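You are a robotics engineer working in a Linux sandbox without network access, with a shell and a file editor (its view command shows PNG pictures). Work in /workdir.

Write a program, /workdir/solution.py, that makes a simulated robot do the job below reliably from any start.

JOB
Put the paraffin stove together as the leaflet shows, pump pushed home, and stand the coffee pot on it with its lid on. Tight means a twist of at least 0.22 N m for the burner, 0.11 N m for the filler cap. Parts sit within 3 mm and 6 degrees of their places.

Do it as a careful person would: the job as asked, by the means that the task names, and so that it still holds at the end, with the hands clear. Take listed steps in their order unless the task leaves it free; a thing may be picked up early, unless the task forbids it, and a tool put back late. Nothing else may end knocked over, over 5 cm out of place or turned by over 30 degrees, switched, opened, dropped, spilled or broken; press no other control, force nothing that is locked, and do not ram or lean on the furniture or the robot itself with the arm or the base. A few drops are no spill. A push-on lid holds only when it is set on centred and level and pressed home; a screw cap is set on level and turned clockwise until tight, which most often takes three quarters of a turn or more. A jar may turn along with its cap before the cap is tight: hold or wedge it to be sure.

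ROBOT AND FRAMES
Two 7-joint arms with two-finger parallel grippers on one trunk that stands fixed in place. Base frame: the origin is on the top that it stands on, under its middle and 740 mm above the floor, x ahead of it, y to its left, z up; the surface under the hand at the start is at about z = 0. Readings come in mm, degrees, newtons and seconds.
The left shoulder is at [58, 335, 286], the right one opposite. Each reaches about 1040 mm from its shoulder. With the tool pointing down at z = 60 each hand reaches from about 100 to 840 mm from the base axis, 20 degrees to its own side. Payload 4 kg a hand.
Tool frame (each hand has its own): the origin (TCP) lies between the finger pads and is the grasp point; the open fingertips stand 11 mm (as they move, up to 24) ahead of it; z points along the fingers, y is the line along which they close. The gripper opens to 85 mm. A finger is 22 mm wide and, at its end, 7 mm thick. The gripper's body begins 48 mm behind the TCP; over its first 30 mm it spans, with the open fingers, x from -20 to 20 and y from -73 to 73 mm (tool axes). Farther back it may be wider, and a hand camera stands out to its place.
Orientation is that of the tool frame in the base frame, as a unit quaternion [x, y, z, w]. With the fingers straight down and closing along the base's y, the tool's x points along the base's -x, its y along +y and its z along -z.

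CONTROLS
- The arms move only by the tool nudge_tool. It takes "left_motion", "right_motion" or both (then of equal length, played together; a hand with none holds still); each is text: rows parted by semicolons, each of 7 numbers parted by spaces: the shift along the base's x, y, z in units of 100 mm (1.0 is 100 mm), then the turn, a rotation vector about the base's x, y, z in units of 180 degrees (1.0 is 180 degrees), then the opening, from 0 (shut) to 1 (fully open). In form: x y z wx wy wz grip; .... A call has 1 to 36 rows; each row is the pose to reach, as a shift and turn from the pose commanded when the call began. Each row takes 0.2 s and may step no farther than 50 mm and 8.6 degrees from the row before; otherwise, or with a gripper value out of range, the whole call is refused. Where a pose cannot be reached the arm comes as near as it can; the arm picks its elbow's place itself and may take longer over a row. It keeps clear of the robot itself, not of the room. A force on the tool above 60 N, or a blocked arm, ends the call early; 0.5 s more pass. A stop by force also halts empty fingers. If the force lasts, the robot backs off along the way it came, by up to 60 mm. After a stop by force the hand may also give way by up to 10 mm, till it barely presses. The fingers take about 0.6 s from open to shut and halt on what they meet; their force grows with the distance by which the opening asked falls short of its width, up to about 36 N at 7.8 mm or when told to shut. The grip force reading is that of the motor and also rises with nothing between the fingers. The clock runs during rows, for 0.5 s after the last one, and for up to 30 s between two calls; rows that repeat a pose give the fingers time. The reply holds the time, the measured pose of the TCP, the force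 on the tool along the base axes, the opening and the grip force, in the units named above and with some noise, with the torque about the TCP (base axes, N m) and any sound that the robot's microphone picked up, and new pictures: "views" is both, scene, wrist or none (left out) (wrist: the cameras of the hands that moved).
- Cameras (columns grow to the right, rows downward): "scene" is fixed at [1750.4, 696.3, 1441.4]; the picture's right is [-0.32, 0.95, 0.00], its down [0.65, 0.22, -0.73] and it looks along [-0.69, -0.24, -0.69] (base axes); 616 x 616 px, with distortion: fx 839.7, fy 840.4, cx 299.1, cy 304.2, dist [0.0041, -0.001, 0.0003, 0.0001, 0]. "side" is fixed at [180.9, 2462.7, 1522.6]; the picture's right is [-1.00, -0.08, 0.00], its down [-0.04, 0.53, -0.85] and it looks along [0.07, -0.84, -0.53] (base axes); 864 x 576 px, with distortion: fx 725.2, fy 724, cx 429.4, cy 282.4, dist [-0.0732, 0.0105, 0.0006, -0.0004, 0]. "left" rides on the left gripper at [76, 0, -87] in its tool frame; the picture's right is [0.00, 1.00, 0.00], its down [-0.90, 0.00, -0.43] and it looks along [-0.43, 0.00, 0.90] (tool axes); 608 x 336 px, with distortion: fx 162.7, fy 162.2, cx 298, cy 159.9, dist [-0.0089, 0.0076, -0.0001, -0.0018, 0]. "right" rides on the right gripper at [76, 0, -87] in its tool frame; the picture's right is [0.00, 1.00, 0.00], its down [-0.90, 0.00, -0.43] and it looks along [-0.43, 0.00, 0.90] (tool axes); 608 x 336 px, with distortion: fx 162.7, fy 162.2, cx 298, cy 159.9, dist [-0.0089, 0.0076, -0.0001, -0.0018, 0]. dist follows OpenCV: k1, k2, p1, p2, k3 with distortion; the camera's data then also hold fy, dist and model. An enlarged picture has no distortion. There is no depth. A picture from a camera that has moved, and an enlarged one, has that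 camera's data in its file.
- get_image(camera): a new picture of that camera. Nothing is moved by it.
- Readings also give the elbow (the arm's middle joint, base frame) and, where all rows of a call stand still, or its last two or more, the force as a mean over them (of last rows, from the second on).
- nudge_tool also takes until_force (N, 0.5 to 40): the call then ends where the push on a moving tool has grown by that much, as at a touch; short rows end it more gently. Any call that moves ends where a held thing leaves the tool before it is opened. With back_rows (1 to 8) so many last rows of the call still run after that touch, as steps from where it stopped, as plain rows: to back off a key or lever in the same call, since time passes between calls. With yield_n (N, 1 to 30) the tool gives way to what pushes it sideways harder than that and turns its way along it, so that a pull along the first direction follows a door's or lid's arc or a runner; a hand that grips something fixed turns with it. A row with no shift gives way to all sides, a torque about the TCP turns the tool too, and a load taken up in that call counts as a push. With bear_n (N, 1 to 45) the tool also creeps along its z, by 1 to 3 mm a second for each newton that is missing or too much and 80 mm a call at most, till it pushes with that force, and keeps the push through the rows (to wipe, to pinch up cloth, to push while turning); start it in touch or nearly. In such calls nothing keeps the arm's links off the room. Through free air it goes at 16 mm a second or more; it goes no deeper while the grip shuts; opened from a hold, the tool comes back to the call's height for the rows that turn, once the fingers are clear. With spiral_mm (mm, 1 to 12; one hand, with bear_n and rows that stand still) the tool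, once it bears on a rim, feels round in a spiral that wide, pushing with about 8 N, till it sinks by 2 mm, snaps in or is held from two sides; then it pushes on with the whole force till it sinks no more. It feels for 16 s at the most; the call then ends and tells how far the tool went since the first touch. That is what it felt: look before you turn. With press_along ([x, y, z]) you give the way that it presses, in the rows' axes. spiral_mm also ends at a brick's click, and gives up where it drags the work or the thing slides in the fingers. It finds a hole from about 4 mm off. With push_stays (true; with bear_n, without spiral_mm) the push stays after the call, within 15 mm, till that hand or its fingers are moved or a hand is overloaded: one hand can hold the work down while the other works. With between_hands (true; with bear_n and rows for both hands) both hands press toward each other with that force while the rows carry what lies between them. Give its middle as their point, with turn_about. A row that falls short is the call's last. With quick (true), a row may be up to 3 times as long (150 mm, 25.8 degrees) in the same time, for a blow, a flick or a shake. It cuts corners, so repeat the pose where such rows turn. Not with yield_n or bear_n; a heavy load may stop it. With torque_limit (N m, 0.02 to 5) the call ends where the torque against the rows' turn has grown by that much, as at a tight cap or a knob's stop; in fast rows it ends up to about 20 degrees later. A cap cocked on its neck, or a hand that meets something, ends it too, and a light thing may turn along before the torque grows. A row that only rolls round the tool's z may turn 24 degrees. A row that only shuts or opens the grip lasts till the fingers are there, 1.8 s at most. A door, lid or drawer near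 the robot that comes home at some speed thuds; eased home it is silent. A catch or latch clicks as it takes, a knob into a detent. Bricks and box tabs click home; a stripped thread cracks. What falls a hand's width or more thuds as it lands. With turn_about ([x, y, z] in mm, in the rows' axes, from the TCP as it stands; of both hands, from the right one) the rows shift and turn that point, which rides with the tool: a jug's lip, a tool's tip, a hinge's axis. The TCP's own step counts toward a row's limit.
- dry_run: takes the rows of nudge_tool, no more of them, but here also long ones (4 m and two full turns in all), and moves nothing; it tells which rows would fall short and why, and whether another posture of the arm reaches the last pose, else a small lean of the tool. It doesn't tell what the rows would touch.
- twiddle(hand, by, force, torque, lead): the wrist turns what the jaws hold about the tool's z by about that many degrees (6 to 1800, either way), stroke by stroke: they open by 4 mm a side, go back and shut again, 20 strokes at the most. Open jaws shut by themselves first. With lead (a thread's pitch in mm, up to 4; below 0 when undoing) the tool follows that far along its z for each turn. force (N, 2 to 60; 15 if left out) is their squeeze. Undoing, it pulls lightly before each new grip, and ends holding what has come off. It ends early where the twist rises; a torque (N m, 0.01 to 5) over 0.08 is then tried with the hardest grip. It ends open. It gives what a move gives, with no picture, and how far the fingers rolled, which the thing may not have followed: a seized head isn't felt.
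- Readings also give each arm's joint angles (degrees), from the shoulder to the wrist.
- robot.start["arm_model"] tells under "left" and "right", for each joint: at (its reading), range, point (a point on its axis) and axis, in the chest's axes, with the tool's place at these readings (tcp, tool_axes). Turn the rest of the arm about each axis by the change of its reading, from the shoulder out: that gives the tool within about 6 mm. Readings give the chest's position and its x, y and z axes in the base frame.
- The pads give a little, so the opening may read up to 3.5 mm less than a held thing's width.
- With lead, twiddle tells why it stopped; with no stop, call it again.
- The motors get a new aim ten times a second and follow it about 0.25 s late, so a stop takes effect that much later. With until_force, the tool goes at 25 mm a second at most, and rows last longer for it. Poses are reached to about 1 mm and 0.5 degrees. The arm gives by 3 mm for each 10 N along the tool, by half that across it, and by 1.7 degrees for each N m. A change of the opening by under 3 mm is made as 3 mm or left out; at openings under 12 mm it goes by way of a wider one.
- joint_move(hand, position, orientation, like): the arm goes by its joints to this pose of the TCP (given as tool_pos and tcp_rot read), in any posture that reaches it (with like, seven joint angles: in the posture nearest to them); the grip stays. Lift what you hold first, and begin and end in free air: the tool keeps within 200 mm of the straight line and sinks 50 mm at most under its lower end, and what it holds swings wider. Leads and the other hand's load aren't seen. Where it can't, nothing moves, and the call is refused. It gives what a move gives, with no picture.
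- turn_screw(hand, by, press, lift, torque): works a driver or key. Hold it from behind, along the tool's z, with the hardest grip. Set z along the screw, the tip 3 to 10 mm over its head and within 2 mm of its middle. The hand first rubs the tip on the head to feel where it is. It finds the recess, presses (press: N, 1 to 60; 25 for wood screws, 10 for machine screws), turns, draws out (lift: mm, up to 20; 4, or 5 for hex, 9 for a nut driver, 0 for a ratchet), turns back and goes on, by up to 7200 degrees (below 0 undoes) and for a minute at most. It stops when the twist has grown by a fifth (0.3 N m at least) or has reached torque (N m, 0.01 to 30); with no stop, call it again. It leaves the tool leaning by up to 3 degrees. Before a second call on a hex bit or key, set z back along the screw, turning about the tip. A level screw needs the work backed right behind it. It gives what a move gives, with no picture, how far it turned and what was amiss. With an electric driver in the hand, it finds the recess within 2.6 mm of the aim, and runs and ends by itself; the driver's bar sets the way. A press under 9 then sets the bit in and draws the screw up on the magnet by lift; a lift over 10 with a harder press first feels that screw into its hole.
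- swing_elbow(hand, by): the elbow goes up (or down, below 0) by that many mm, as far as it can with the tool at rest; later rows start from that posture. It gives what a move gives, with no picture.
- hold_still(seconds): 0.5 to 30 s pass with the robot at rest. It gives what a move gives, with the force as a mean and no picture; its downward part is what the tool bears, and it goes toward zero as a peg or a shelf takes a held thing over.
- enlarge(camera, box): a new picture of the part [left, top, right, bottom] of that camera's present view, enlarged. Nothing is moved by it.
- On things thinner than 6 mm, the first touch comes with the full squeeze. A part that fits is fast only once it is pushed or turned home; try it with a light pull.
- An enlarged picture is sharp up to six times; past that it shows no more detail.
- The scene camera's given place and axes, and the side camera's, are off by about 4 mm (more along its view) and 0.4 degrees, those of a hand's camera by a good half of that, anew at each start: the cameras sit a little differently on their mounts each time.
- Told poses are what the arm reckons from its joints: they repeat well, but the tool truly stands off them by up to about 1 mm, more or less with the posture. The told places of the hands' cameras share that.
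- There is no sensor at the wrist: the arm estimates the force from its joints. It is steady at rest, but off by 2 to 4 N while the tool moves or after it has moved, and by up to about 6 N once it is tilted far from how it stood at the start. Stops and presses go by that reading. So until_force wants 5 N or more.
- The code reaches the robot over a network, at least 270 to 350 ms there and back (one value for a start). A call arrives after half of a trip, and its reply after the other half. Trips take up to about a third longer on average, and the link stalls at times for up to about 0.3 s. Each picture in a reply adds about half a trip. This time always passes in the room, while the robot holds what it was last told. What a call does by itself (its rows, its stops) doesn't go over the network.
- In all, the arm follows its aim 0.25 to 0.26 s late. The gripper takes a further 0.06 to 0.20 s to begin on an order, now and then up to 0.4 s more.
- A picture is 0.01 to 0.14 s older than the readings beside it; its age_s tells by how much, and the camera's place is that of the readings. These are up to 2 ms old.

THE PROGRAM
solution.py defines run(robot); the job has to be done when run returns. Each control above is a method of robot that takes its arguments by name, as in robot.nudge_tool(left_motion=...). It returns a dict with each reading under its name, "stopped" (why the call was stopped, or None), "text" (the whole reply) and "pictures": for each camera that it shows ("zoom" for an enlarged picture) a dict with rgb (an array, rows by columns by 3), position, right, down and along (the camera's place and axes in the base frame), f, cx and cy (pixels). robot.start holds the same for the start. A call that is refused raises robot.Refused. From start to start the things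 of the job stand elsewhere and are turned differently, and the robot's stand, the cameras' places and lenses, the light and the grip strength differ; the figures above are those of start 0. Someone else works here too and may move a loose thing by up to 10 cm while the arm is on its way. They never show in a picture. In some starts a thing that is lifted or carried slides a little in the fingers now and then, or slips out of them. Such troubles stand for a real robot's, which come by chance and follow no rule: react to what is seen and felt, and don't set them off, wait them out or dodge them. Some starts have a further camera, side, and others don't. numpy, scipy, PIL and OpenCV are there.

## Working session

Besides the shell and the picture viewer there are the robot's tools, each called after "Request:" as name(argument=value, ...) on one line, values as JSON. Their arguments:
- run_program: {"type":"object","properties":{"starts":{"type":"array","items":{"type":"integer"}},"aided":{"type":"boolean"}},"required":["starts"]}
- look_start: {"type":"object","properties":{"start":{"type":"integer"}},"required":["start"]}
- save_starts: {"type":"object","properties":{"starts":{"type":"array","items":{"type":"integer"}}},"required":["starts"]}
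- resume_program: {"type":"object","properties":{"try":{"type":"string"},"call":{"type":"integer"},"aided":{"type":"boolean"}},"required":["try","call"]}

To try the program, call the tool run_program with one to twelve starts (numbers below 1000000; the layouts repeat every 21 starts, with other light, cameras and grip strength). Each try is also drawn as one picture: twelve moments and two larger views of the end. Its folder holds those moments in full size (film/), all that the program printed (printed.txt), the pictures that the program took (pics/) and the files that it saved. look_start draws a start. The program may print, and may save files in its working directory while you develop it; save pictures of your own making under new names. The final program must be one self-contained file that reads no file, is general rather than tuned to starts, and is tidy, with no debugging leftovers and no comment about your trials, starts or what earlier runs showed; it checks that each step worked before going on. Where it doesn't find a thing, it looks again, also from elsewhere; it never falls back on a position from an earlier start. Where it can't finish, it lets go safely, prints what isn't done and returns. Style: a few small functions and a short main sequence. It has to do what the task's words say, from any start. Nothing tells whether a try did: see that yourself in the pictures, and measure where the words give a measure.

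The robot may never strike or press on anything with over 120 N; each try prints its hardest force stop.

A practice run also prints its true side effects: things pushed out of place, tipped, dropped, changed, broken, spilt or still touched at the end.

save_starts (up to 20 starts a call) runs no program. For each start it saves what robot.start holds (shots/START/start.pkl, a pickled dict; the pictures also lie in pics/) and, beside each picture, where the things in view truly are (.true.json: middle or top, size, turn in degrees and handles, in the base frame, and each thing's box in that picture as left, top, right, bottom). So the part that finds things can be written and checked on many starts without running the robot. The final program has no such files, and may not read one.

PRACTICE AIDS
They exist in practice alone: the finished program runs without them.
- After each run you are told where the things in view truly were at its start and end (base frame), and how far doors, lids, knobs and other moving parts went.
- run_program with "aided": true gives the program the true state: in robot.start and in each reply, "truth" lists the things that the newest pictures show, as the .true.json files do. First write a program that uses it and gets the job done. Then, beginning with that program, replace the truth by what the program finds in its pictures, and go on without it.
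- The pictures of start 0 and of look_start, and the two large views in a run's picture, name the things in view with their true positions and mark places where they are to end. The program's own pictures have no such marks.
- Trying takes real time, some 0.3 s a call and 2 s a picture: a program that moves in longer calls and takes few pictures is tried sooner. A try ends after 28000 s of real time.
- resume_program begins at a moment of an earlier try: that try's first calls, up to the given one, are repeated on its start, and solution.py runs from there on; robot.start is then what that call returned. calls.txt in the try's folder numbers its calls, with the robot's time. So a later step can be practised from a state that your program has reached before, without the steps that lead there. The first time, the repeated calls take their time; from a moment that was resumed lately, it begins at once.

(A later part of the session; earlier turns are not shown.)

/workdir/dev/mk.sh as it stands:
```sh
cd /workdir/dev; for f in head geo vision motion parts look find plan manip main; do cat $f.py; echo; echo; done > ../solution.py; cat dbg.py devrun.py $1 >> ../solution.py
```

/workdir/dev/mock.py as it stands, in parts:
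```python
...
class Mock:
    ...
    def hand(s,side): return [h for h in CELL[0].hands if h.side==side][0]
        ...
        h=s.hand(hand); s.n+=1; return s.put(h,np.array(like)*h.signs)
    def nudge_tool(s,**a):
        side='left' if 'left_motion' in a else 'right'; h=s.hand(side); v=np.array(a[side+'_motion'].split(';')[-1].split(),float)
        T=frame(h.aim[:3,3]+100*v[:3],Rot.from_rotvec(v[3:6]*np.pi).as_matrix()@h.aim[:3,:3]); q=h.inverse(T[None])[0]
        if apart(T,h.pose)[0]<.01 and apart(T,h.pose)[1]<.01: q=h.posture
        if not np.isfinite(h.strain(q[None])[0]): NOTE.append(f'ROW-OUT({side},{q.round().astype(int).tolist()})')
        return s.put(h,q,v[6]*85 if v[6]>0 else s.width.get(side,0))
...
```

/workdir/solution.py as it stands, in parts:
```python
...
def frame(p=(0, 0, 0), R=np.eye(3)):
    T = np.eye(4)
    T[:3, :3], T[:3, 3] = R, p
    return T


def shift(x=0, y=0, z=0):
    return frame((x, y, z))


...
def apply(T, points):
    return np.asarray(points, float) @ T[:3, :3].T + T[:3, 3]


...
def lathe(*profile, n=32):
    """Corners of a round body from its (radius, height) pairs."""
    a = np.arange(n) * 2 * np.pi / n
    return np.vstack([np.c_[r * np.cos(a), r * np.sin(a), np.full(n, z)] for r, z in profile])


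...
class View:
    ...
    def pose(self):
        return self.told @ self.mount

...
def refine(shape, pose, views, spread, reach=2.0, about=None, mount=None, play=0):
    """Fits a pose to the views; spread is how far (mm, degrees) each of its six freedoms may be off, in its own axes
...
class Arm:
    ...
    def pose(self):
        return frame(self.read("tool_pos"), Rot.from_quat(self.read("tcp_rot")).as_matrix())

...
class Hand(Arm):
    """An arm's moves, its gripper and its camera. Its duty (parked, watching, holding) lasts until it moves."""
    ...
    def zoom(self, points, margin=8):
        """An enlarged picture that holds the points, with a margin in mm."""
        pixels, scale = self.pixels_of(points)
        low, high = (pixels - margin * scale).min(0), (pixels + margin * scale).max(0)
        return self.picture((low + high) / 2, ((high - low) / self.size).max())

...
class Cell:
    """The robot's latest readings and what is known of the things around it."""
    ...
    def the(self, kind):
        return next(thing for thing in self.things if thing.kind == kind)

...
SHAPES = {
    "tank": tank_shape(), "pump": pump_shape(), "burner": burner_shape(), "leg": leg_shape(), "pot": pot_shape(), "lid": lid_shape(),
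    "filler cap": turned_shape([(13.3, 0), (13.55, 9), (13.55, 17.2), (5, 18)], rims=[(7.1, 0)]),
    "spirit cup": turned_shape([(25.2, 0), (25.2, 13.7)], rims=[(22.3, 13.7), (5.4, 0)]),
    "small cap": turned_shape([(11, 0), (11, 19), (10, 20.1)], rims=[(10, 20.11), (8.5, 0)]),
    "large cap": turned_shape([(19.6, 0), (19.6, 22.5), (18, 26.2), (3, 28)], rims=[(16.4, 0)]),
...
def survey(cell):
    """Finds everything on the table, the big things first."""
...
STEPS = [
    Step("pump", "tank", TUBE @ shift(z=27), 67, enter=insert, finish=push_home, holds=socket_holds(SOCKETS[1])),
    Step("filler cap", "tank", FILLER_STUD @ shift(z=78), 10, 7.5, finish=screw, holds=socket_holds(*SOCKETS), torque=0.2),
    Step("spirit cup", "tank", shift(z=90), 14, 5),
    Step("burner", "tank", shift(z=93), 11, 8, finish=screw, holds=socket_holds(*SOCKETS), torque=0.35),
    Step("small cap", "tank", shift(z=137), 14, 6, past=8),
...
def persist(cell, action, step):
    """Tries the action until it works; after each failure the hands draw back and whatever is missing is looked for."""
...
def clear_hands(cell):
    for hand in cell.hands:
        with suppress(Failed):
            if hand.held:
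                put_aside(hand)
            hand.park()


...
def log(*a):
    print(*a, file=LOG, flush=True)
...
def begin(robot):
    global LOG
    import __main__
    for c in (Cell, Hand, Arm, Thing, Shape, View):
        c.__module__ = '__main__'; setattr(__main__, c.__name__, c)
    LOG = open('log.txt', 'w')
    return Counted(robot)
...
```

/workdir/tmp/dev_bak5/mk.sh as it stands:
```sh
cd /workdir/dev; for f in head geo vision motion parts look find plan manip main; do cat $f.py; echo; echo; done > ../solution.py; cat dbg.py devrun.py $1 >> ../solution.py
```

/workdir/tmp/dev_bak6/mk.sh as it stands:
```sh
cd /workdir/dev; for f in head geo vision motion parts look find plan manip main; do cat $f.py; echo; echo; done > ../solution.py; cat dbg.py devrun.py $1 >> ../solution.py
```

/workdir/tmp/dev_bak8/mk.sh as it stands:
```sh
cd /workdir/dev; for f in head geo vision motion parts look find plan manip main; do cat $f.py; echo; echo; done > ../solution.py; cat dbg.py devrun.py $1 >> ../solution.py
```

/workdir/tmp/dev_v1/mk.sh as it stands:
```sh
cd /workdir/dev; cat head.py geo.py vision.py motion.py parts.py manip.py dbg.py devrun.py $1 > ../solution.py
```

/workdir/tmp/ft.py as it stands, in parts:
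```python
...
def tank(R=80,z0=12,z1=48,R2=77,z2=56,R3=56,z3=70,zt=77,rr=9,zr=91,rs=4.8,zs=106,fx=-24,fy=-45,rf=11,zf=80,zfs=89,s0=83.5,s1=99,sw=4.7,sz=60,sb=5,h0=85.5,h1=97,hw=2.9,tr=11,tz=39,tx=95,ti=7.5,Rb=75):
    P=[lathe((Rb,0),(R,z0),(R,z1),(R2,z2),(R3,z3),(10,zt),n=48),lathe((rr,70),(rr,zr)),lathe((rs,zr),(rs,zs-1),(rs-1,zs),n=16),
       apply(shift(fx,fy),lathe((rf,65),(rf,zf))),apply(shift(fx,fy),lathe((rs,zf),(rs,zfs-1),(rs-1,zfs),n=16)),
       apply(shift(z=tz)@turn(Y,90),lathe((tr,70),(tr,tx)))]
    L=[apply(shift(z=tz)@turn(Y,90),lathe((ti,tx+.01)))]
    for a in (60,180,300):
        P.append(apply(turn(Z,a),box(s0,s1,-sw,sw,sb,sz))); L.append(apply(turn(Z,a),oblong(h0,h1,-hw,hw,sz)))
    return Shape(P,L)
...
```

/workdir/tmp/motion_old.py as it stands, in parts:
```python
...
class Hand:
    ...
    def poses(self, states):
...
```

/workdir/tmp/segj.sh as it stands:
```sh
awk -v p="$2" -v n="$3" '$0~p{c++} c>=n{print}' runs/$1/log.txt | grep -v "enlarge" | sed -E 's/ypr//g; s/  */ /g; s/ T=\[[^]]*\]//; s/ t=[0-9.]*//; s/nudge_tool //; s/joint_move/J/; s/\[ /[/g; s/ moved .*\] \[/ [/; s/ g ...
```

```bash
cd /workdir && for f in runs/030*/log.txt; do echo $f $(grep twiddled $f | awk '{printf "%s", ($4=="None"?".":"T")}'); done | sed -n '3p;6p'; grep -h "twiddle " runs/030_start144/log.txt | sed -E 's/ F=\[[^]]*\]//; s/\{[^}]*\}//; s/ t=[0-9.]*//; s/twiddle //' | cut -c1-260 | sed -n '8,10p;19,45p'; grep "off 1.9" runs/030_start149/log.txt; sed -n '800,850p' runs/030_start140/log.txt | grep -v "enlarge\|joint_move" | sed -E 's/ypr//g; s/  */ /g; s/ T=\[[^]]*\]//; s/ t=[0-9.]*//; s/nudge_tool //; s/\[ /[/g' | cut -c1-190
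```

```text
runs/030_start144/log.txt ........TT...........T..T.T.T..T...TT
runs/030_start149/log.txt ........TT...........T.T.....T...TT
#288  R p=[594.7, 9.5, 103.8] T=[0.21, -0.09, 0.2] w=41.1 g=0.0 fingers rolled: 120.0 | strokes: 2
#290  R p=[595.4, 8.8, 103.6] T=[0.09, -0.05, 0.28] w=40.5 g=0.2 fingers rolled: 41.0 | strokes: 2 | stopped: the twist at the wrist rose to the torque asked for
#292  R p=[595.8, 8.8, 103.7] T=[-0.09, -0.08, 0.19] w=40.8 g=0.1 fingers rolled: 22.0 | strokes: 2 | stopped: the twist at the wrist rose to the torque asked for
#402  L p=[580.8, 58.7, 149.8] T=[-0.16, -0.11, 0.02] w=70.8 g=0.1 fingers rolled: 120.0 | strokes: 2
#404  L p=[581.0, 58.8, 149.0] T=[-0.14, -0.04, 0.06] w=70.8 g=0.0 fingers rolled: 120.0 | strokes: 2
#406  L p=[580.6, 58.8, 148.5] T=[0.08, 0.04, -0.06] w=70.5 g=0.0 fingers rolled: 120.0 | strokes: 2
#408  L p=[581.5, 59.0, 147.4] T=[-0.1, -0.06, 0.01] w=70.8 g=0.0 fingers rolled: 56.0 | strokes: 2 | stopped: the twist at the wrist rose to the torque asked for
#410  L p=[580.9, 57.7, 147.9] T=[0.09, -0.11, 0.01] w=69.9 g=0.0 fingers rolled: 120.0 | strokes: 3
#412  L p=[581.4, 56.8, 148.5] T=[0.11, 0.06, 0.0] w=69.9 g=0.1 fingers rolled: 120.0 | strokes: 2
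#414  L p=[581.7, 58.7, 148.1] T=[-0.18, 0.11, -0.02] w=70.5 g=0.0 fingers rolled: 0.0 | strokes: 2 | stopped: the twist at the wrist rose to the torque asked for
#416  L p=[580.5, 56.9, 147.5] T=[-0.02, -0.07, 0.05] w=69.9 g=0.0 fingers rolled: 120.0 | strokes: 2
#418  L p=[581.6, 60.0, 148.8] T=[-0.02, 0.19, -0.04] w=70.5 g=0.1 fingers rolled: 2.0 | strokes: 2 | stopped: the twist at the wrist rose to the torque asked for
#420  L p=[581.7, 57.9, 148.3] T=[0.09, -0.19, 0.0] w=69.9 g=0.1 fingers rolled: 120.0 | strokes: 3
#423  L p=[581.9, 59.8, 148.3] T=[-0.05, -0.01, 0.02] w=70.5 g=0.0 fingers rolled: 1.0 | strokes: 2 | stopped: the twist at the wrist rose to the torque asked for
#425  L p=[582.3, 56.4, 148.4] T=[0.07, 0.01, 0.2] w=69.9 g=0.0 fingers rolled: 120.0 | strokes: 3
#427  L p=[584.1, 55.6, 148.6] T=[-0.02, -0.03, 0.03] w=69.9 g=0.0 fingers rolled: 120.0 | strokes: 2
#429  L p=[581.5, 58.6, 148.2] T=[0.09, -0.12, -0.02] w=70.5 g=0.1 fingers rolled: 2.0 | strokes: 2 | stopped: the twist at the wrist rose to the torque asked for
#431  L p=[582.0, 57.4, 147.7] T=[-0.05, -0.09, 0.08] w=69.6 g=0.0 fingers rolled: 120.0 | strokes: 3
#434  L p=[580.5, 57.4, 147.4] T=[0.05, -0.02, -0.01] w=69.6 g=0.1 fingers rolled: 120.0 | strokes: 3
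#436  L p=[581.2, 56.4, 148.5] T=[-0.04, -0.17, -0.04] w=69.9 g=0.1 fingers rolled: 120.0 | strokes: 2
#438  L p=[581.9, 59.4, 148.5] T=[-0.11, 0.03, 0.15] w=70.5 g=0.1 fingers rolled: 1.0 | strokes: 2 | stopped: the twist at the wrist rose to the torque asked for
#440  L p=[581.6, 58.8, 148.1] T=[0.05, -0.1, 0.1] w=70.5 g=0.0 fingers rolled: 1.0 | strokes: 2 | stopped: the twist at the wrist rose to the torque asked for
== filler cap off 1.9 mm 1.0 deg [-1.62  0.54  1.08] ypr [0.1  1.03 0.08]
#613 L p=[491.2, 203.2, 224.9] F=[0.1, 0.7, -0.8] w=17.9 g=0.2 
 located leg 0.75 [480.29 198.01 17.82] [-157.43 -2.57 -0.07] moved [-0.36 0.35 0.13] [0.18 0.06 -0.01] [0.75 0.57 0.61 0.75]
#615 L p=[491.4, 203.0, 224.9] F=[0.2, 0.8, -0.8] w=17.9 g=0.2 
#616 {'until_force': 12} L p=[489.7, 202.0, 182.8] F=[-0.2, 0.3, -0.9] w=17.9 g=0.2 
#617 L p=[489.9, 202.1, 183.1] F=[-0.1, 0.3, -0.9] w=3.8 g=24.1 
#618 L p=[490.0, 202.1, 243.3] F=[0.0, 0.3, -1.7] w=3.8 g=24.3 
 located tank 0.56 [220.56 81.44 0.2 ] [-44.88 0. 0. ] moved [-0.57 0.67 0.22] [0.21 0. -0. ] [0.56 0.56 0.56 0.56]
 located leg 0.66 [196.55 -7.58 98.36] [-105.35 -0.29 -0.24] moved [0.44 0.14 1.74] [-0.05 -0.33 -0.03] [0.66 0.66 0.61 0.6 ]
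#629 L p=[197.4, -3.6, 229.5] F=[-0.6, 0.9, -1.4] w=3.8 g=24.8 
 located tank 0.55 [220.73 81.22 0.37] [-44.94 0. 0. ] moved [0.27 -0.04 0.17] [-0.06 0. -0. ] [0.55 0.55 0.55 0.55]
 located leg 0.61 [197.14 -6.16 65.55] [-104.86 0.22 -0.05] moved [0.24 -0.22 0.61] [0.08 0.15 -0.09] [0.61 0.61 0.6 0.6 ]
#634 L p=[197.8, -3.4, 225.2] F=[-0.7, 0.6, -0.9] w=3.8 g=24.1 
#635 {'until_force': 9} L p=[197.8, -3.9, 185.3] F=[0.3, 1.8, -0.6] w=3.8 g=24.3 stopped in row 24 (left hand): the force on the tool changed by as much as was asked; the commanded pose now 
 lowered 0.99
#636 L p=[198.1, -0.9, 185.2] F=[-0.6, -0.6, 2.2] w=3.8 g=25.0 
#637 L p=[198.1, -0.9, 185.1] F=[0.6, 1.0, -0.6] w=17.9 g=0.0 
#638 L p=[198.4, 1.9, 254.5] F=[-0.1, 2.4, 0.8] w=17.9 g=0.1 
 located tank 0.49 [220.62 81.28 0.28] [-44.92 0. 0. ] moved [-0.12 -0.03 -0.09] [0.02 0. -0. ] [0.49 0.49 0.49 0.49]
 located leg 0.61 [197.24 -6.87 35.17] [-104.85 -0.86 0.11] moved [0.06 0.02 14.8 ] [0.09 -0.86 0.11] [0.59 0.59 0.58 0.61]
== leg off 14.5 mm 0.9 deg [0.09 0.1 14.89] [0.07 -0.86 0.11]
!!!! FAILED the leg doesn't sit in its place
#643 L p=[199.0, 3.8, 324.0] F=[-0.9, 0.1, -1.6] w=17.9 g=0.1 
###### leg
plan leg left 0.3 grasp 9 first 0.1 None
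#646 L p=[198.9, 3.8, 323.5] F=[-0.9, 0.1, -1.6] w=85.1 g=0.1 
 located leg 0.70 [195.37 -12.81 35.51] [-104.8 -0.86 0.11] moved [6.23 -0.28 0.25] [0.06 0. 0. ] [0.66 0.63 0.51 0.7 ]
#649 L p=[198.5, -0.2, 270.4] F=[1.3, 0.8, -0.5] w=17.9 g=0.0 
#650 L p=[196.5, -6.1, 242.5] F=[0.9, 0.6, -0.5] w=17.9 g=0.1 
```

```bash
cd /workdir && grep -c crack runs/0[23]*/log.txt | grep -v ":0"; for s in 156 141 146 147 149; do echo "-- $s"; grep -v "enlarge\|joint_move" runs/030_start$s/log.txt | grep -B7 "^== ring\|^== pot" | grep -v "located" | sed -E 's/ypr//g; s/  */ /g; s/ t=[0-9.]*//; s/nudge_tool //; s/\[ /[/g; s/, /,/g; s/stopped in row ([0-9]+).*/stop \1/' | cut -c1-150 | grep -v "^--"; done
```

```text
-- 156
#709 {'until_force': 9} L p=[503.7,-49.1,199.3] F=[-2.2,0.2,0.4] T=[0.19,-0.42,0.17] w=46.5 g=39.2 
 lowered 0.29
#710 L p=[503.5,-49.0,198.0] F=[-1.2,0.2,1.1] T=[0.11,-0.21,0.22] w=60.5 g=0.1 
#711 L p=[503.3,-49.0,268.3] F=[-1.2,1.3,-1.1] T=[-0.14,-0.19,0.0] w=60.5 g=0.0 
 evidence 1.0 451 406
== ring off 0.5 mm 0.3 deg [-0.35 -0.17 0.16] [0.6 -0.31 0.1 ]
#758 R p=[423.7,-2.5,272.0] F=[-1.4,-1.2,-5.5] T=[0.27,0.32,0.03] w=5.5 g=38.8 
#759 {'until_force': 9} R p=[424.4,-1.9,269.5] F=[-0.3,-0.4,-2.6] T=[0.16,0.18,0.0] w=5.5 g=38.3 stop 4
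 lowered 3.41
#760 R p=[424.5,-1.8,269.3] F=[-0.8,-1.2,-1.4] T=[0.18,0.19,-0.04] w=32.0 g=0.0 
#761 R p=[452.0,-6.8,332.9] F=[-0.8,-0.2,-1.9] T=[0.1,0.16,-0.24] w=32.0 g=0.1 
== pot off 1.9 mm 2.0 deg [-1.25 -0.95 0.38] [-1.94 -0.35 0.13]
-- 141
#664 L p=[369.4,295.1,211.3] F=[0.2,0.6,-1.2] T=[-0.18,-0.09,0.0] w=47.2 g=22.4 
#665 {'until_force': 9} L p=[369.2,295.3,199.8] F=[1.3,0.0,0.3] T=[-0.15,0.07,0.05] w=47.2 g=22.5 
 lowered 0.34
#666 L p=[368.8,295.4,198.7] F=[0.7,-2.4,2.5] T=[0.1,0.01,0.02] w=60.8 g=0.1 
#667 L p=[369.2,295.4,270.1] F=[1.3,-0.2,-0.7] T=[-0.16,0.05,-0.04] w=60.8 g=0.2 
== ring off 1.0 mm 0.3 deg [0.56 0.76 -0.29] [-2.1 0.12 -0.25]
#698 L p=[372.6,282.9,273.4] F=[0.1,1.4,-1.7] T=[-0.21,-0.04,0.24] w=4.3 g=20.2 
#699 {'until_force': 9} L p=[373.2,282.7,267.8] F=[1.2,0.0,0.4] T=[0.0,0.07,0.22] w=4.3 g=20.6 
 lowered 0.15
#700 L p=[373.2,282.2,266.7] F=[0.7,-0.6,2.2] T=[-0.12,-0.05,0.14] w=30.0 g=0.2 
#701 L p=[378.9,259.2,332.5] F=[-1.3,0.0,1.3] T=[-0.3,-0.32,0.06] w=30.0 g=0.1 
== pot off 1.2 mm 0.6 deg [0.23 -0.54 0.58] [0.09 0.34 0.48]
-- 146
#654 L p=[596.7,78.4,210.8] F=[-3.7,-0.1,-2.5] T=[0.23,-0.74,0.18] w=46.5 g=35.5 
#655 {'until_force': 9} L p=[597.2,78.2,200.0] F=[-1.1,-1.5,1.0] T=[0.31,-0.38,0.12] w=46.5 g=35.9 
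 lowered 1.65
#656 L p=[596.5,78.6,197.7] F=[-2.2,0.4,-0.6] T=[0.0,-0.41,0.2] w=60.0 g=0.1 
#657 L p=[596.3,78.9,267.8] F=[-2.5,-1.3,-0.3] T=[0.3,-0.34,0.09] w=60.0 g=0.1 
== ring off 1.0 mm 0.4 deg [0.7 -0.74 0.02] [-0.92 -0.17 -0.31]
#705 L p=[599.9,28.6,271.5] F=[-1.5,0.5,-3.5] T=[-0.11,-0.49,0.1] w=4.5 g=34.0 
#706 {'until_force': 9} L p=[600.4,28.8,266.8] F=[-3.1,0.7,-0.3] T=[-0.01,-0.59,0.13] w=4.5 g=33.5 
 lowered 0.88
#707 L p=[600.2,28.8,264.9] F=[-1.0,-0.5,-1.2] T=[0.12,-0.24,0.17] w=30.0 g=0.0 
#708 L p=[577.0,34.3,331.9] F=[-0.1,0.6,-0.7] T=[0.0,-0.05,0.05] w=30.0 g=0.0 
== pot off 1.9 mm 1.7 deg [1.07 -1.41 1.74] [-0.79 -1.35 -0.67]
-- 147
#649 L p=[386.7,215.9,211.3] F=[2.3,2.7,-0.2] T=[-0.31,0.45,0.17] w=47.7 g=35.0 
#650 {'until_force': 9} L p=[386.8,216.6,199.4] F=[2.3,1.4,0.4] T=[-0.24,0.43,0.22] w=47.7 g=35.5 
 lowered 0.23
#651 L p=[386.9,216.6,199.3] F=[2.2,1.4,1.2] T=[-0.31,0.32,0.18] w=59.7 g=0.1 
#652 L p=[386.7,216.6,268.8] F=[2.0,2.1,-2.1] T=[-0.36,0.39,0.03] w=59.7 g=0.0 
== ring off 1.9 mm 0.2 deg [0.98 1.64 -0.09] [-0.07 0.12 -0.2 ]
#693 L p=[443.0,154.9,273.5] F=[3.0,-0.5,-4.4] T=[-0.01,0.34,0.13] w=4.5 g=33.4 
#694 {'until_force': 9} L p=[442.5,154.9,267.7] F=[3.3,1.5,-0.6] T=[-0.26,0.56,-0.03] w=4.5 g=33.2 
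 lowered 0.51
#695 L p=[442.6,155.1,266.7] F=[3.2,1.7,0.2] T=[-0.39,0.6,0.03] w=30.0 g=0.0 
#696 L p=[419.4,160.4,332.8] F=[3.1,1.2,-0.2] T=[-0.19,0.45,-0.11] w=30.0 g=0.0 
== pot off 0.8 mm 0.4 deg [-0.17 0.28 0.67] [0.23 0.32 -0.16]
-- 149
#792 L p=[533.8,66.6,211.2] F=[-1.0,0.7,-2.1] T=[-0.02,-0.21,0.2] w=47.2 g=22.8 
#793 {'until_force': 9} L p=[533.8,65.9,198.8] F=[-0.2,1.2,-0.1] T=[-0.26,-0.05,0.28] w=47.2 g=22.7 
 lowered -0.01
#794 L p=[533.9,65.8,198.9] F=[0.1,1.6,1.0] T=[-0.3,-0.04,0.27] w=60.0 g=0.0 
#795 L p=[533.9,65.9,268.8] F=[-0.2,0.8,-1.1] T=[-0.1,-0.01,0.04] w=60.0 g=0.0 
== ring off 1.8 mm 0.2 deg [1.74 -0.46 -0.06] [-0.4 -0.08 -0.21]
#829 L p=[557.3,107.9,273.9] F=[-0.3,0.8,-1.8] T=[-0.14,-0.13,0.38] w=4.4 g=20.1 
#830 {'until_force': 9} L p=[557.3,108.4,268.5] F=[1.1,0.0,-1.3] T=[-0.01,0.16,0.28] w=4.4 g=20.5 
 lowered -0.16
#831 L p=[558.1,108.1,267.6] F=[0.0,0.8,0.4] T=[-0.18,0.07,0.21] w=30.0 g=0.0 
#832 L p=[533.6,113.7,332.9] F=[1.4,-0.1,-0.8] T=[0.17,0.25,-0.13] w=30.0 g=0.2 
== pot off 1.1 mm 0.4 deg [-0.21 -0.04 0.9 ] [0.07 -0.41 0.11]
```

```bash
cd /workdir
cat > dev/e11.py <<'E'
# trace of the ring's and the pot's shifts, with a shortened job
ON=[False]
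def trace(cell,what):
    w=[h for h in cell.hands if h.duty=='watching']
    if not w or not ON[0]: return
    w=w[0]; hand=w.other; tank=cell.the('tank'); kinds={t.kind:t for t in cell.things}
    if hand.pose[2,3]>440: return
    ring=kinds['ring'].pose if 'ring' in kinds else tank.pose@shift(z=176)
    pot=kinds['pot']; near=norm((pot.pose-tank.pose)[:2,3])<20
    v=w.zoom(apply(tank.pose,lathe((95,0),(95,280 if near else 200))),2)
    if near: v.blockers=v.blockers+[(SHAPES['pot'],pot.pose)]
    vt=copy(v); vt.blockers=v.blockers+[(SHAPES['ring'],ring)]
    T,s=refine(SHAPES['tank'],tank.pose,[vt],(3,3,0,0,0,2),3)
    held=hand.held.kind if hand.held else None
    R,sr=refine(SHAPES['ring'],ring,[v],(3,3,0,0,0,0) if held!='ring' else (3,3,0,1,1,0),3)
    out=f'TR {what:8s} hand {np.round(hand.pose[:3,3]-T[:3,3],1)} ring {np.round((R-T)[:2,3],1)} z{R[2,3]-T[2,3]:.0f} {sr:.2f}'
    if near:
        vp=copy(v); vp.blockers=v.blockers[:-1]
        P,sp=refine(SHAPES['pot'],pot.pose if held=='pot' else frame([*pot.pose[:2,3],T[2,3]+186],pot.pose[:3,:3]),[vp],(3,3,0,2,2,2),3)
        out+=f' pot {np.round((P-T)[:2,3],1)} tilt {np.round(np.degrees(P[:2,2]),1)} {sp:.2f}'
    log(out)
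_play=Hand.play
def play(h,poses,**o):
    r=_play(h,poses,**o); trace(h.cell,'lower' if 'until_force' in o else 'grip' if len(poses)==1 and poses[0] is h.aim and abs(h.pose[2,3]-poses[0][2,3])<3 else 'move'); return r
Hand.play=play
def run(robot):
    robot=begin(robot); cell=Cell(robot)
    survey(cell)
    for step in STEPS[6:9]: persist(cell,assemble,step)
    ON[0]=True
    for step in (STEPS[9],STEPS[10],STEPS[10],STEPS[10],STEPS[11]): persist(cell,assemble,step)
    clear_hands(cell)
E
sh dev/mk.sh e11.py && python3 -m py_compile solution.py && cp solution.py tmp/sol_e11.py
```

```text
(no output)
```

Request:
run_program(starts=[1,3,5,6,7,10])

```text
start 1: the program ran to its end; ended at 1066 s after 465 calls; force stops 0; side effects: none; picture: runs/031_start1/film.png
truly, at the start (base frame, mm): stove tank middle [235.0, 149.0, 52.0], turned 179.0 degrees; pump plunger middle [219.0, -72.0, 20.0], turned -16.0 degrees; spirit cup middle [355.0, -134.0, 7.0], turned 160.0 degrees; small burner cap middle [292.0, -38.0, 10.0], turned 137.0 degrees; large burner cap middle [481.0, 29.0, 14.0], turned 154.0 degrees; stove leg middle [466.0, 297.0, 99.0], turned -167.0 degrees; stove leg middle [455.0, 346.0, 99.0], turned -167.0 degrees; stove leg middle [443.0, 394.0, 99.0], turned -167.0 degrees; pot ring middle [202.0, 508.0, 5.0], turned 1.0 degrees; copper coffee pot middle [329.0, -312.0, 46.0], turned 16.0 degrees; coffee pot lid middle [419.0, 137.0, 21.0], turned -71.0 degrees; filler cap middle [420.0, 543.0, 9.0], turned -49.0 degrees; burner middle [340.0, 566.0, 20.0], turned 90.0 degrees; pump rest middle [220.0, -71.0, 11.0], turned -107.0 degrees; leg stand middle [449.0, 344.0, 23.0], turned -77.0 degrees; stove leaflet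 middle [665.0, -41.0, 133.0], turned -89.0 degrees
truly, at the end (base frame, mm): stove tank middle [235.0, 149.0, 52.0], turned 179.0 degrees; pump plunger middle [219.0, -72.0, 20.0], turned -16.0 degrees; spirit cup middle [355.0, -134.0, 7.0], turned 160.0 degrees; small burner cap middle [292.0, -38.0, 10.0], turned 137.0 degrees; large burner cap middle [481.0, 29.0, 14.0], turned 154.0 degrees; stove leg middle [201.0, 206.0, 102.0], turned 119.0 degrees; stove leg middle [296.0, 148.0, 102.0], turned -1.0 degrees; stove leg middle [198.0, 94.0, 102.0], turned -121.0 degrees; pot ring middle [231.0, 150.0, 181.0], turned -60.0 degrees; copper coffee pot middle [231.0, 150.0, 232.0], turned 179.0 degrees; coffee pot lid middle [232.0, 150.0, 287.0], turned -12.0 degrees; filler cap middle [420.0, 543.0, 9.0], turned -49.0 degrees; burner middle [340.0, 566.0, 20.0], turned 90.0 degrees

start 3: the program ran to its end; ended at 1047 s after 475 calls; force stops 0; side effects: none; picture: runs/031_start3/film.png
truly, at the start (base frame, mm): stove tank middle [405.0, 116.0, 52.0], turned 56.0 degrees; pump plunger middle [570.0, 292.0, 20.0], turned 136.0 degrees; spirit cup middle [604.0, 91.0, 7.0], turned 93.0 degrees; small burner cap middle [417.0, 340.0, 10.0], turned -95.0 degrees; large burner cap middle [296.0, 333.0, 14.0], turned 124.0 degrees; stove leg middle [114.0, 182.0, 99.0], turned -38.0 degrees; stove leg middle [83.0, 143.0, 99.0], turned -38.0 degrees; stove leg middle [52.0, 104.0, 99.0], turned -38.0 degrees; pot ring middle [135.0, -186.0, 5.0], turned -132.0 degrees; copper coffee pot middle [695.0, 488.0, 46.0], turned 7.0 degrees; coffee pot lid middle [448.0, 433.0, 21.0], turned 30.0 degrees; filler cap middle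 [6.0, 201.0, 9.0], turned -111.0 degrees; burner middle [153.0, -5.0, 20.0], turned -76.0 degrees; stove leaflet middle [270.0, 541.0, 133.0], turned 50.0 degrees; burner peg middle [290.0, 0.0, 12.0], turned 45.0 degrees; leg stand middle [88.0, 140.0, 23.0], turned 52.0 degrees
truly, at the end (base frame, mm): stove tank middle [405.0, 116.0, 52.0], turned 56.0 degrees; pump plunger middle [570.0, 292.0, 20.0], turned 136.0 degrees; spirit cup middle [604.0, 91.0, 7.0], turned 93.0 degrees; small burner cap middle [417.0, 340.0, 10.0], turned -95.0 degrees; large burner cap middle [296.0, 333.0, 14.0], turned 124.0 degrees; stove leg middle [471.0, 114.0, 102.0], turned -4.0 degrees; stove leg middle [370.0, 65.0, 102.0], turned -124.0 degrees; stove leg middle [378.0, 176.0, 102.0], turned 116.0 degrees; pot ring middle [406.0, 117.0, 181.0], turned -180.0 degrees; copper coffee pot middle [408.0, 119.0, 232.0], turned 56.0 degrees; coffee pot lid middle [408.0, 118.0, 287.0], turned -64.0 degrees; filler cap middle [6.0, 201.0, 9.0], turned -111.0 degrees; burner middle [153.0, -5.0, 20.0], turned -76.0 degrees

start 5: the program ran to its end; ended at 1121 s after 480 calls; force stops 0; side effects: none; picture: runs/031_start5/film.png
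truly, at the start (base frame, mm): stove tank middle [373.0, 171.0, 52.0], turned -142.0 degrees; pump plunger middle [206.0, 34.0, 20.0], turned -63.0 degrees; spirit cup middle [426.0, 11.0, 7.0], turned 35.0 degrees; small burner cap middle [80.0, 159.0, 10.0], turned 108.0 degrees; large burner cap middle [185.0, 134.0, 14.0], turned -105.0 degrees; stove leg middle [566.0, 199.0, 99.0], turned 130.0 degrees; stove leg middle [604.0, 231.0, 99.0], turned 130.0 degrees; stove leg middle [643.0, 263.0, 99.0], turned 130.0 degrees; pot ring middle [681.0, 469.0, 5.0], turned -111.0 degrees; copper coffee pot middle [86.0, -143.0, 46.0], turned 139.0 degrees; coffee pot lid middle [238.0, -95.0, 21.0], turned 48.0 degrees; filler cap middle [546.0, 60.0, 9.0], turned 98.0 degrees; burner middle [753.0, 361.0, 20.0], turned -121.0 degrees; burner peg middle [417.0, 354.0, 12.0], turned -135.0 degrees; stove leaflet middle [443.0, -227.0, 133.0], turned -140.0 degrees; pump rest middle [208.0, 34.0, 11.0], turned -154.0 degrees
truly, at the end (base frame, mm): stove tank middle [373.0, 171.0, 52.0], turned -142.0 degrees; pump plunger middle [206.0, 34.0, 20.0], turned -63.0 degrees; spirit cup middle [426.0, 11.0, 7.0], turned 35.0 degrees; small burner cap middle [80.0, 159.0, 10.0], turned 108.0 degrees; large burner cap middle [185.0, 134.0, 14.0], turned -105.0 degrees; stove leg middle [311.0, 194.0, 102.0], turned 158.0 degrees; stove leg middle [422.0, 210.0, 102.0], turned 38.0 degrees; stove leg middle [380.0, 106.0, 102.0], turned -82.0 degrees; pot ring middle [370.0, 169.0, 181.0], turned -92.0 degrees; copper coffee pot middle [371.0, 169.0, 232.0], turned -141.0 degrees; coffee pot lid middle [371.0, 169.0, 287.0], turned 60.0 degrees; filler cap middle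 [546.0, 60.0, 9.0], turned 98.0 degrees; burner middle [753.0, 361.0, 20.0], turned -121.0 degrees

start 6: the program ran to its end; ended at 1193 s after 535 calls; force stops 0; side effects: none; picture: runs/031_start6/film.png
truly, at the start (base frame, mm): stove tank middle [432.0, 141.0, 52.0], turned 143.0 degrees; pump plunger middle [97.0, 87.0, 20.0], turned -73.0 degrees; spirit cup middle [280.0, 80.0, 7.0], turned -147.0 degrees; small burner cap middle [157.0, 29.0, 10.0], turned 173.0 degrees; large burner cap middle [166.0, 240.0, 14.0], turned 50.0 degrees; stove leg middle [624.0, 224.0, 99.0], turned 164.0 degrees; stove leg middle [637.0, 273.0, 99.0], turned 164.0 degrees; stove leg middle [651.0, 321.0, 99.0], turned 164.0 degrees; pot ring middle [538.0, 510.0, 5.0], turned 86.0 degrees; copper coffee pot middle [145.0, -145.0, 46.0], turned -61.0 degrees; coffee pot lid middle [282.0, -68.0, 21.0], turned -131.0 degrees; filler cap middle [231.0, 342.0, 9.0], turned 48.0 degrees; burner middle [291.0, 312.0, 20.0], turned 174.0 degrees; stove leaflet middle [498.0, -194.0, 133.0], turned -137.0 degrees; burner peg middle [417.0, 354.0, 12.0], turned -135.0 degrees; leg stand middle [632.0, 274.0, 23.0], turned -106.0 degrees
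truly, at the end (base frame, mm): stove tank middle [432.0, 143.0, 52.0], turned 143.0 degrees; pump plunger middle [97.0, 87.0, 20.0], turned -73.0 degrees; spirit cup middle [280.0, 80.0, 7.0], turned -147.0 degrees; small burner cap middle [157.0, 29.0, 10.0], turned 173.0 degrees; large burner cap middle [166.0, 240.0, 14.0], turned 50.0 degrees; stove leg middle [438.0, 208.0, 102.0], turned 83.0 degrees; stove leg middle [483.0, 105.0, 102.0], turned -37.0 degrees; stove leg middle [370.0, 119.0, 102.0], turned -157.0 degrees; pot ring middle [428.0, 135.0, 181.0], turned 125.0 degrees; copper coffee pot middle [428.0, 135.0, 232.0], turned 143.0 degrees; coffee pot lid middle [429.0, 135.0, 287.0], turned -60.0 degrees; filler cap middle [231.0, 342.0, 9.0], turned 48.0 degrees; burner middle [291.0, 312.0, 20.0], turned 174.0 degrees
Trying again: the pot slipped out of the fingers.
Trying again: the left hand was stopped on its way.

start 7: the program crashed; ended at 1576 s after 534 calls; force stops 0; side effects: none; picture: runs/031_start7/film.png
truly, at the start (base frame, mm): stove tank middle [377.0, 35.0, 52.0], turned -1.0 degrees; pump plunger middle [176.0, -182.0, 20.0], turned 31.0 degrees; spirit cup middle [202.0, -58.0, 7.0], turned 49.0 degrees; small burner cap middle [375.0, -110.0, 10.0], turned -164.0 degrees; large burner cap middle [159.0, 117.0, 14.0], turned 35.0 degrees; stove leg middle [485.0, 250.0, 99.0], turned -149.0 degrees; stove leg middle [459.0, 293.0, 99.0], turned -149.0 degrees; stove leg middle [433.0, 336.0, 99.0], turned -149.0 degrees; pot ring middle [344.0, 561.0, 5.0], turned -151.0 degrees; copper coffee pot middle [451.0, -338.0, 46.0], turned 104.0 degrees; coffee pot lid middle [488.0, -142.0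, 21.0], turned 65.0 degrees; filler cap middle [219.0, 168.0, 9.0], turned 162.0 degrees; burner middle [201.0, 418.0, 20.0], turned 121.0 degrees; stove leaflet middle [684.0, -111.0, 133.0], turned -90.0 degrees; leg stand middle [454.0, 290.0, 23.0], turned -59.0 degrees; burner peg middle [245.0, 245.0, 12.0], turned -90.0 degrees
truly, at the end (base frame, mm): stove tank middle [376.0, 35.0, 52.0], turned -1.0 degrees; pump plunger middle [176.0, -182.0, 20.0], turned 31.0 degrees; spirit cup middle [202.0, -58.0, 7.0], turned 49.0 degrees; small burner cap middle [375.0, -110.0, 10.0], turned -164.0 degrees; large burner cap middle [159.0, 117.0, 14.0], turned 35.0 degrees; stove leg middle [410.0, -21.0, 102.0], turned -61.0 degrees; stove leg middle [315.0, 37.0, 102.0], turned 179.0 degrees; stove leg middle [413.0, 90.0, 102.0], turned 59.0 degrees; pot ring middle [379.0, 35.0, 181.0], turned 136.0 degrees; copper coffee pot middle [578.0, -372.0, 60.0], turned 60.0 degrees; coffee pot lid middle [488.0, -142.0, 21.0], turned 65.0 degrees; filler cap middle [219.0, 168.0, 9.0], turned 162.0 degrees; burner middle [201.0, 418.0, 20.0], turned 121.0 degrees
Trying again: the leg didn't go in.
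Trying again: the leg has slid in the fingers.
Trying again: the leg has slid in the fingers.
Trying again: the leg slipped out of the fingers.
Trying again: the ring slipped out of the fingers.
Trying again: the pot slipped out of the fingers.
Trying again: neither hand can take the pot to its place.
Trying again: neither hand can take the pot to its place.
Trying again: neither hand can take the pot to its place.
Trying again: neither hand can take the pot to its place.
Trying again: neither hand can take the pot to its place.
Trying again: neither hand can take the pot to its place.
Trying again: neither hand can take the pot to its place.
Traceback (most recent call last):
  File "solution.py", line 2068, in run
    for step in (STEPS[9],STEPS[10],STEPS[10],STEPS[10],STEPS[11]): persist(cell,assemble,step)
                                                                    ~~~~~~~^^^^^^^^^^^^^^^^^^^^
  File "solution.py", line 1881, in persist
    raise Hopeless(f"the {step.kind} could not be fitted")
<run_path>.Hopeless: the pot could not be fitted

start 10: the program ran to its end; ended at 1192 s after 506 calls; force stops 0; side effects: none; picture: runs/031_start10/film.png
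truly, at the start (base frame, mm): stove tank middle [410.0, 107.0, 52.0], turned -85.0 degrees; pump plunger middle [184.0, -180.0, 20.0], turned 16.0 degrees; spirit cup middle [253.0, 17.0, 7.0], turned -162.0 degrees; small burner cap middle [141.0, -5.0, 10.0], turned -123.0 degrees; large burner cap middle [200.0, -58.0, 14.0], turned -108.0 degrees; stove leg middle [479.0, 295.0, 99.0], turned -157.0 degrees; stove leg middle [459.0, 341.0, 99.0], turned -157.0 degrees; stove leg middle [439.0, 387.0, 99.0], turned -157.0 degrees; pot ring middle [231.0, 432.0, 5.0], turned -37.0 degrees; copper coffee pot middle [311.0, -362.0, 46.0], turned 90.0 degrees; coffee pot lid middle [377.0, -109.0, 21.0], turned -33.0 degrees; filler cap middle [282.0, 119.0, 9.0], turned -172.0 degrees; burner middle [232.0, 437.0, 21.0], turned 45.0 degrees; leg stand middle [454.0, 339.0, 23.0], turned -67.0 degrees; burner peg middle [245.0, 245.0, 12.0], turned -90.0 degrees; stove leaflet middle [666.0, -80.0, 133.0], turned -91.0 degrees
truly, at the end (base frame, mm): stove tank middle [410.0, 107.0, 52.0], turned -85.0 degrees; pump plunger middle [184.0, -180.0, 20.0], turned 16.0 degrees; spirit cup middle [253.0, 17.0, 7.0], turned -162.0 degrees; small burner cap middle [141.0, -5.0, 10.0], turned -123.0 degrees; large burner cap middle [200.0, -58.0, 14.0], turned -108.0 degrees; stove leg middle [357.0, 66.0, 102.0], turned -145.0 degrees; stove leg middle [404.0, 168.0, 102.0], turned 95.0 degrees; stove leg middle [468.0, 76.0, 102.0], turned -25.0 degrees; pot ring middle [409.0, 103.0, 181.0], turned 75.0 degrees; copper coffee pot middle [409.0, 102.0, 232.0], turned -85.0 degrees; coffee pot lid middle [410.0, 102.0, 287.0], turned 106.0 degrees; filler cap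 middle [282.0, 119.0, 9.0], turned -172.0 degrees; burner middle [228.0, 432.0, 20.0], turned 161.0 degrees
```

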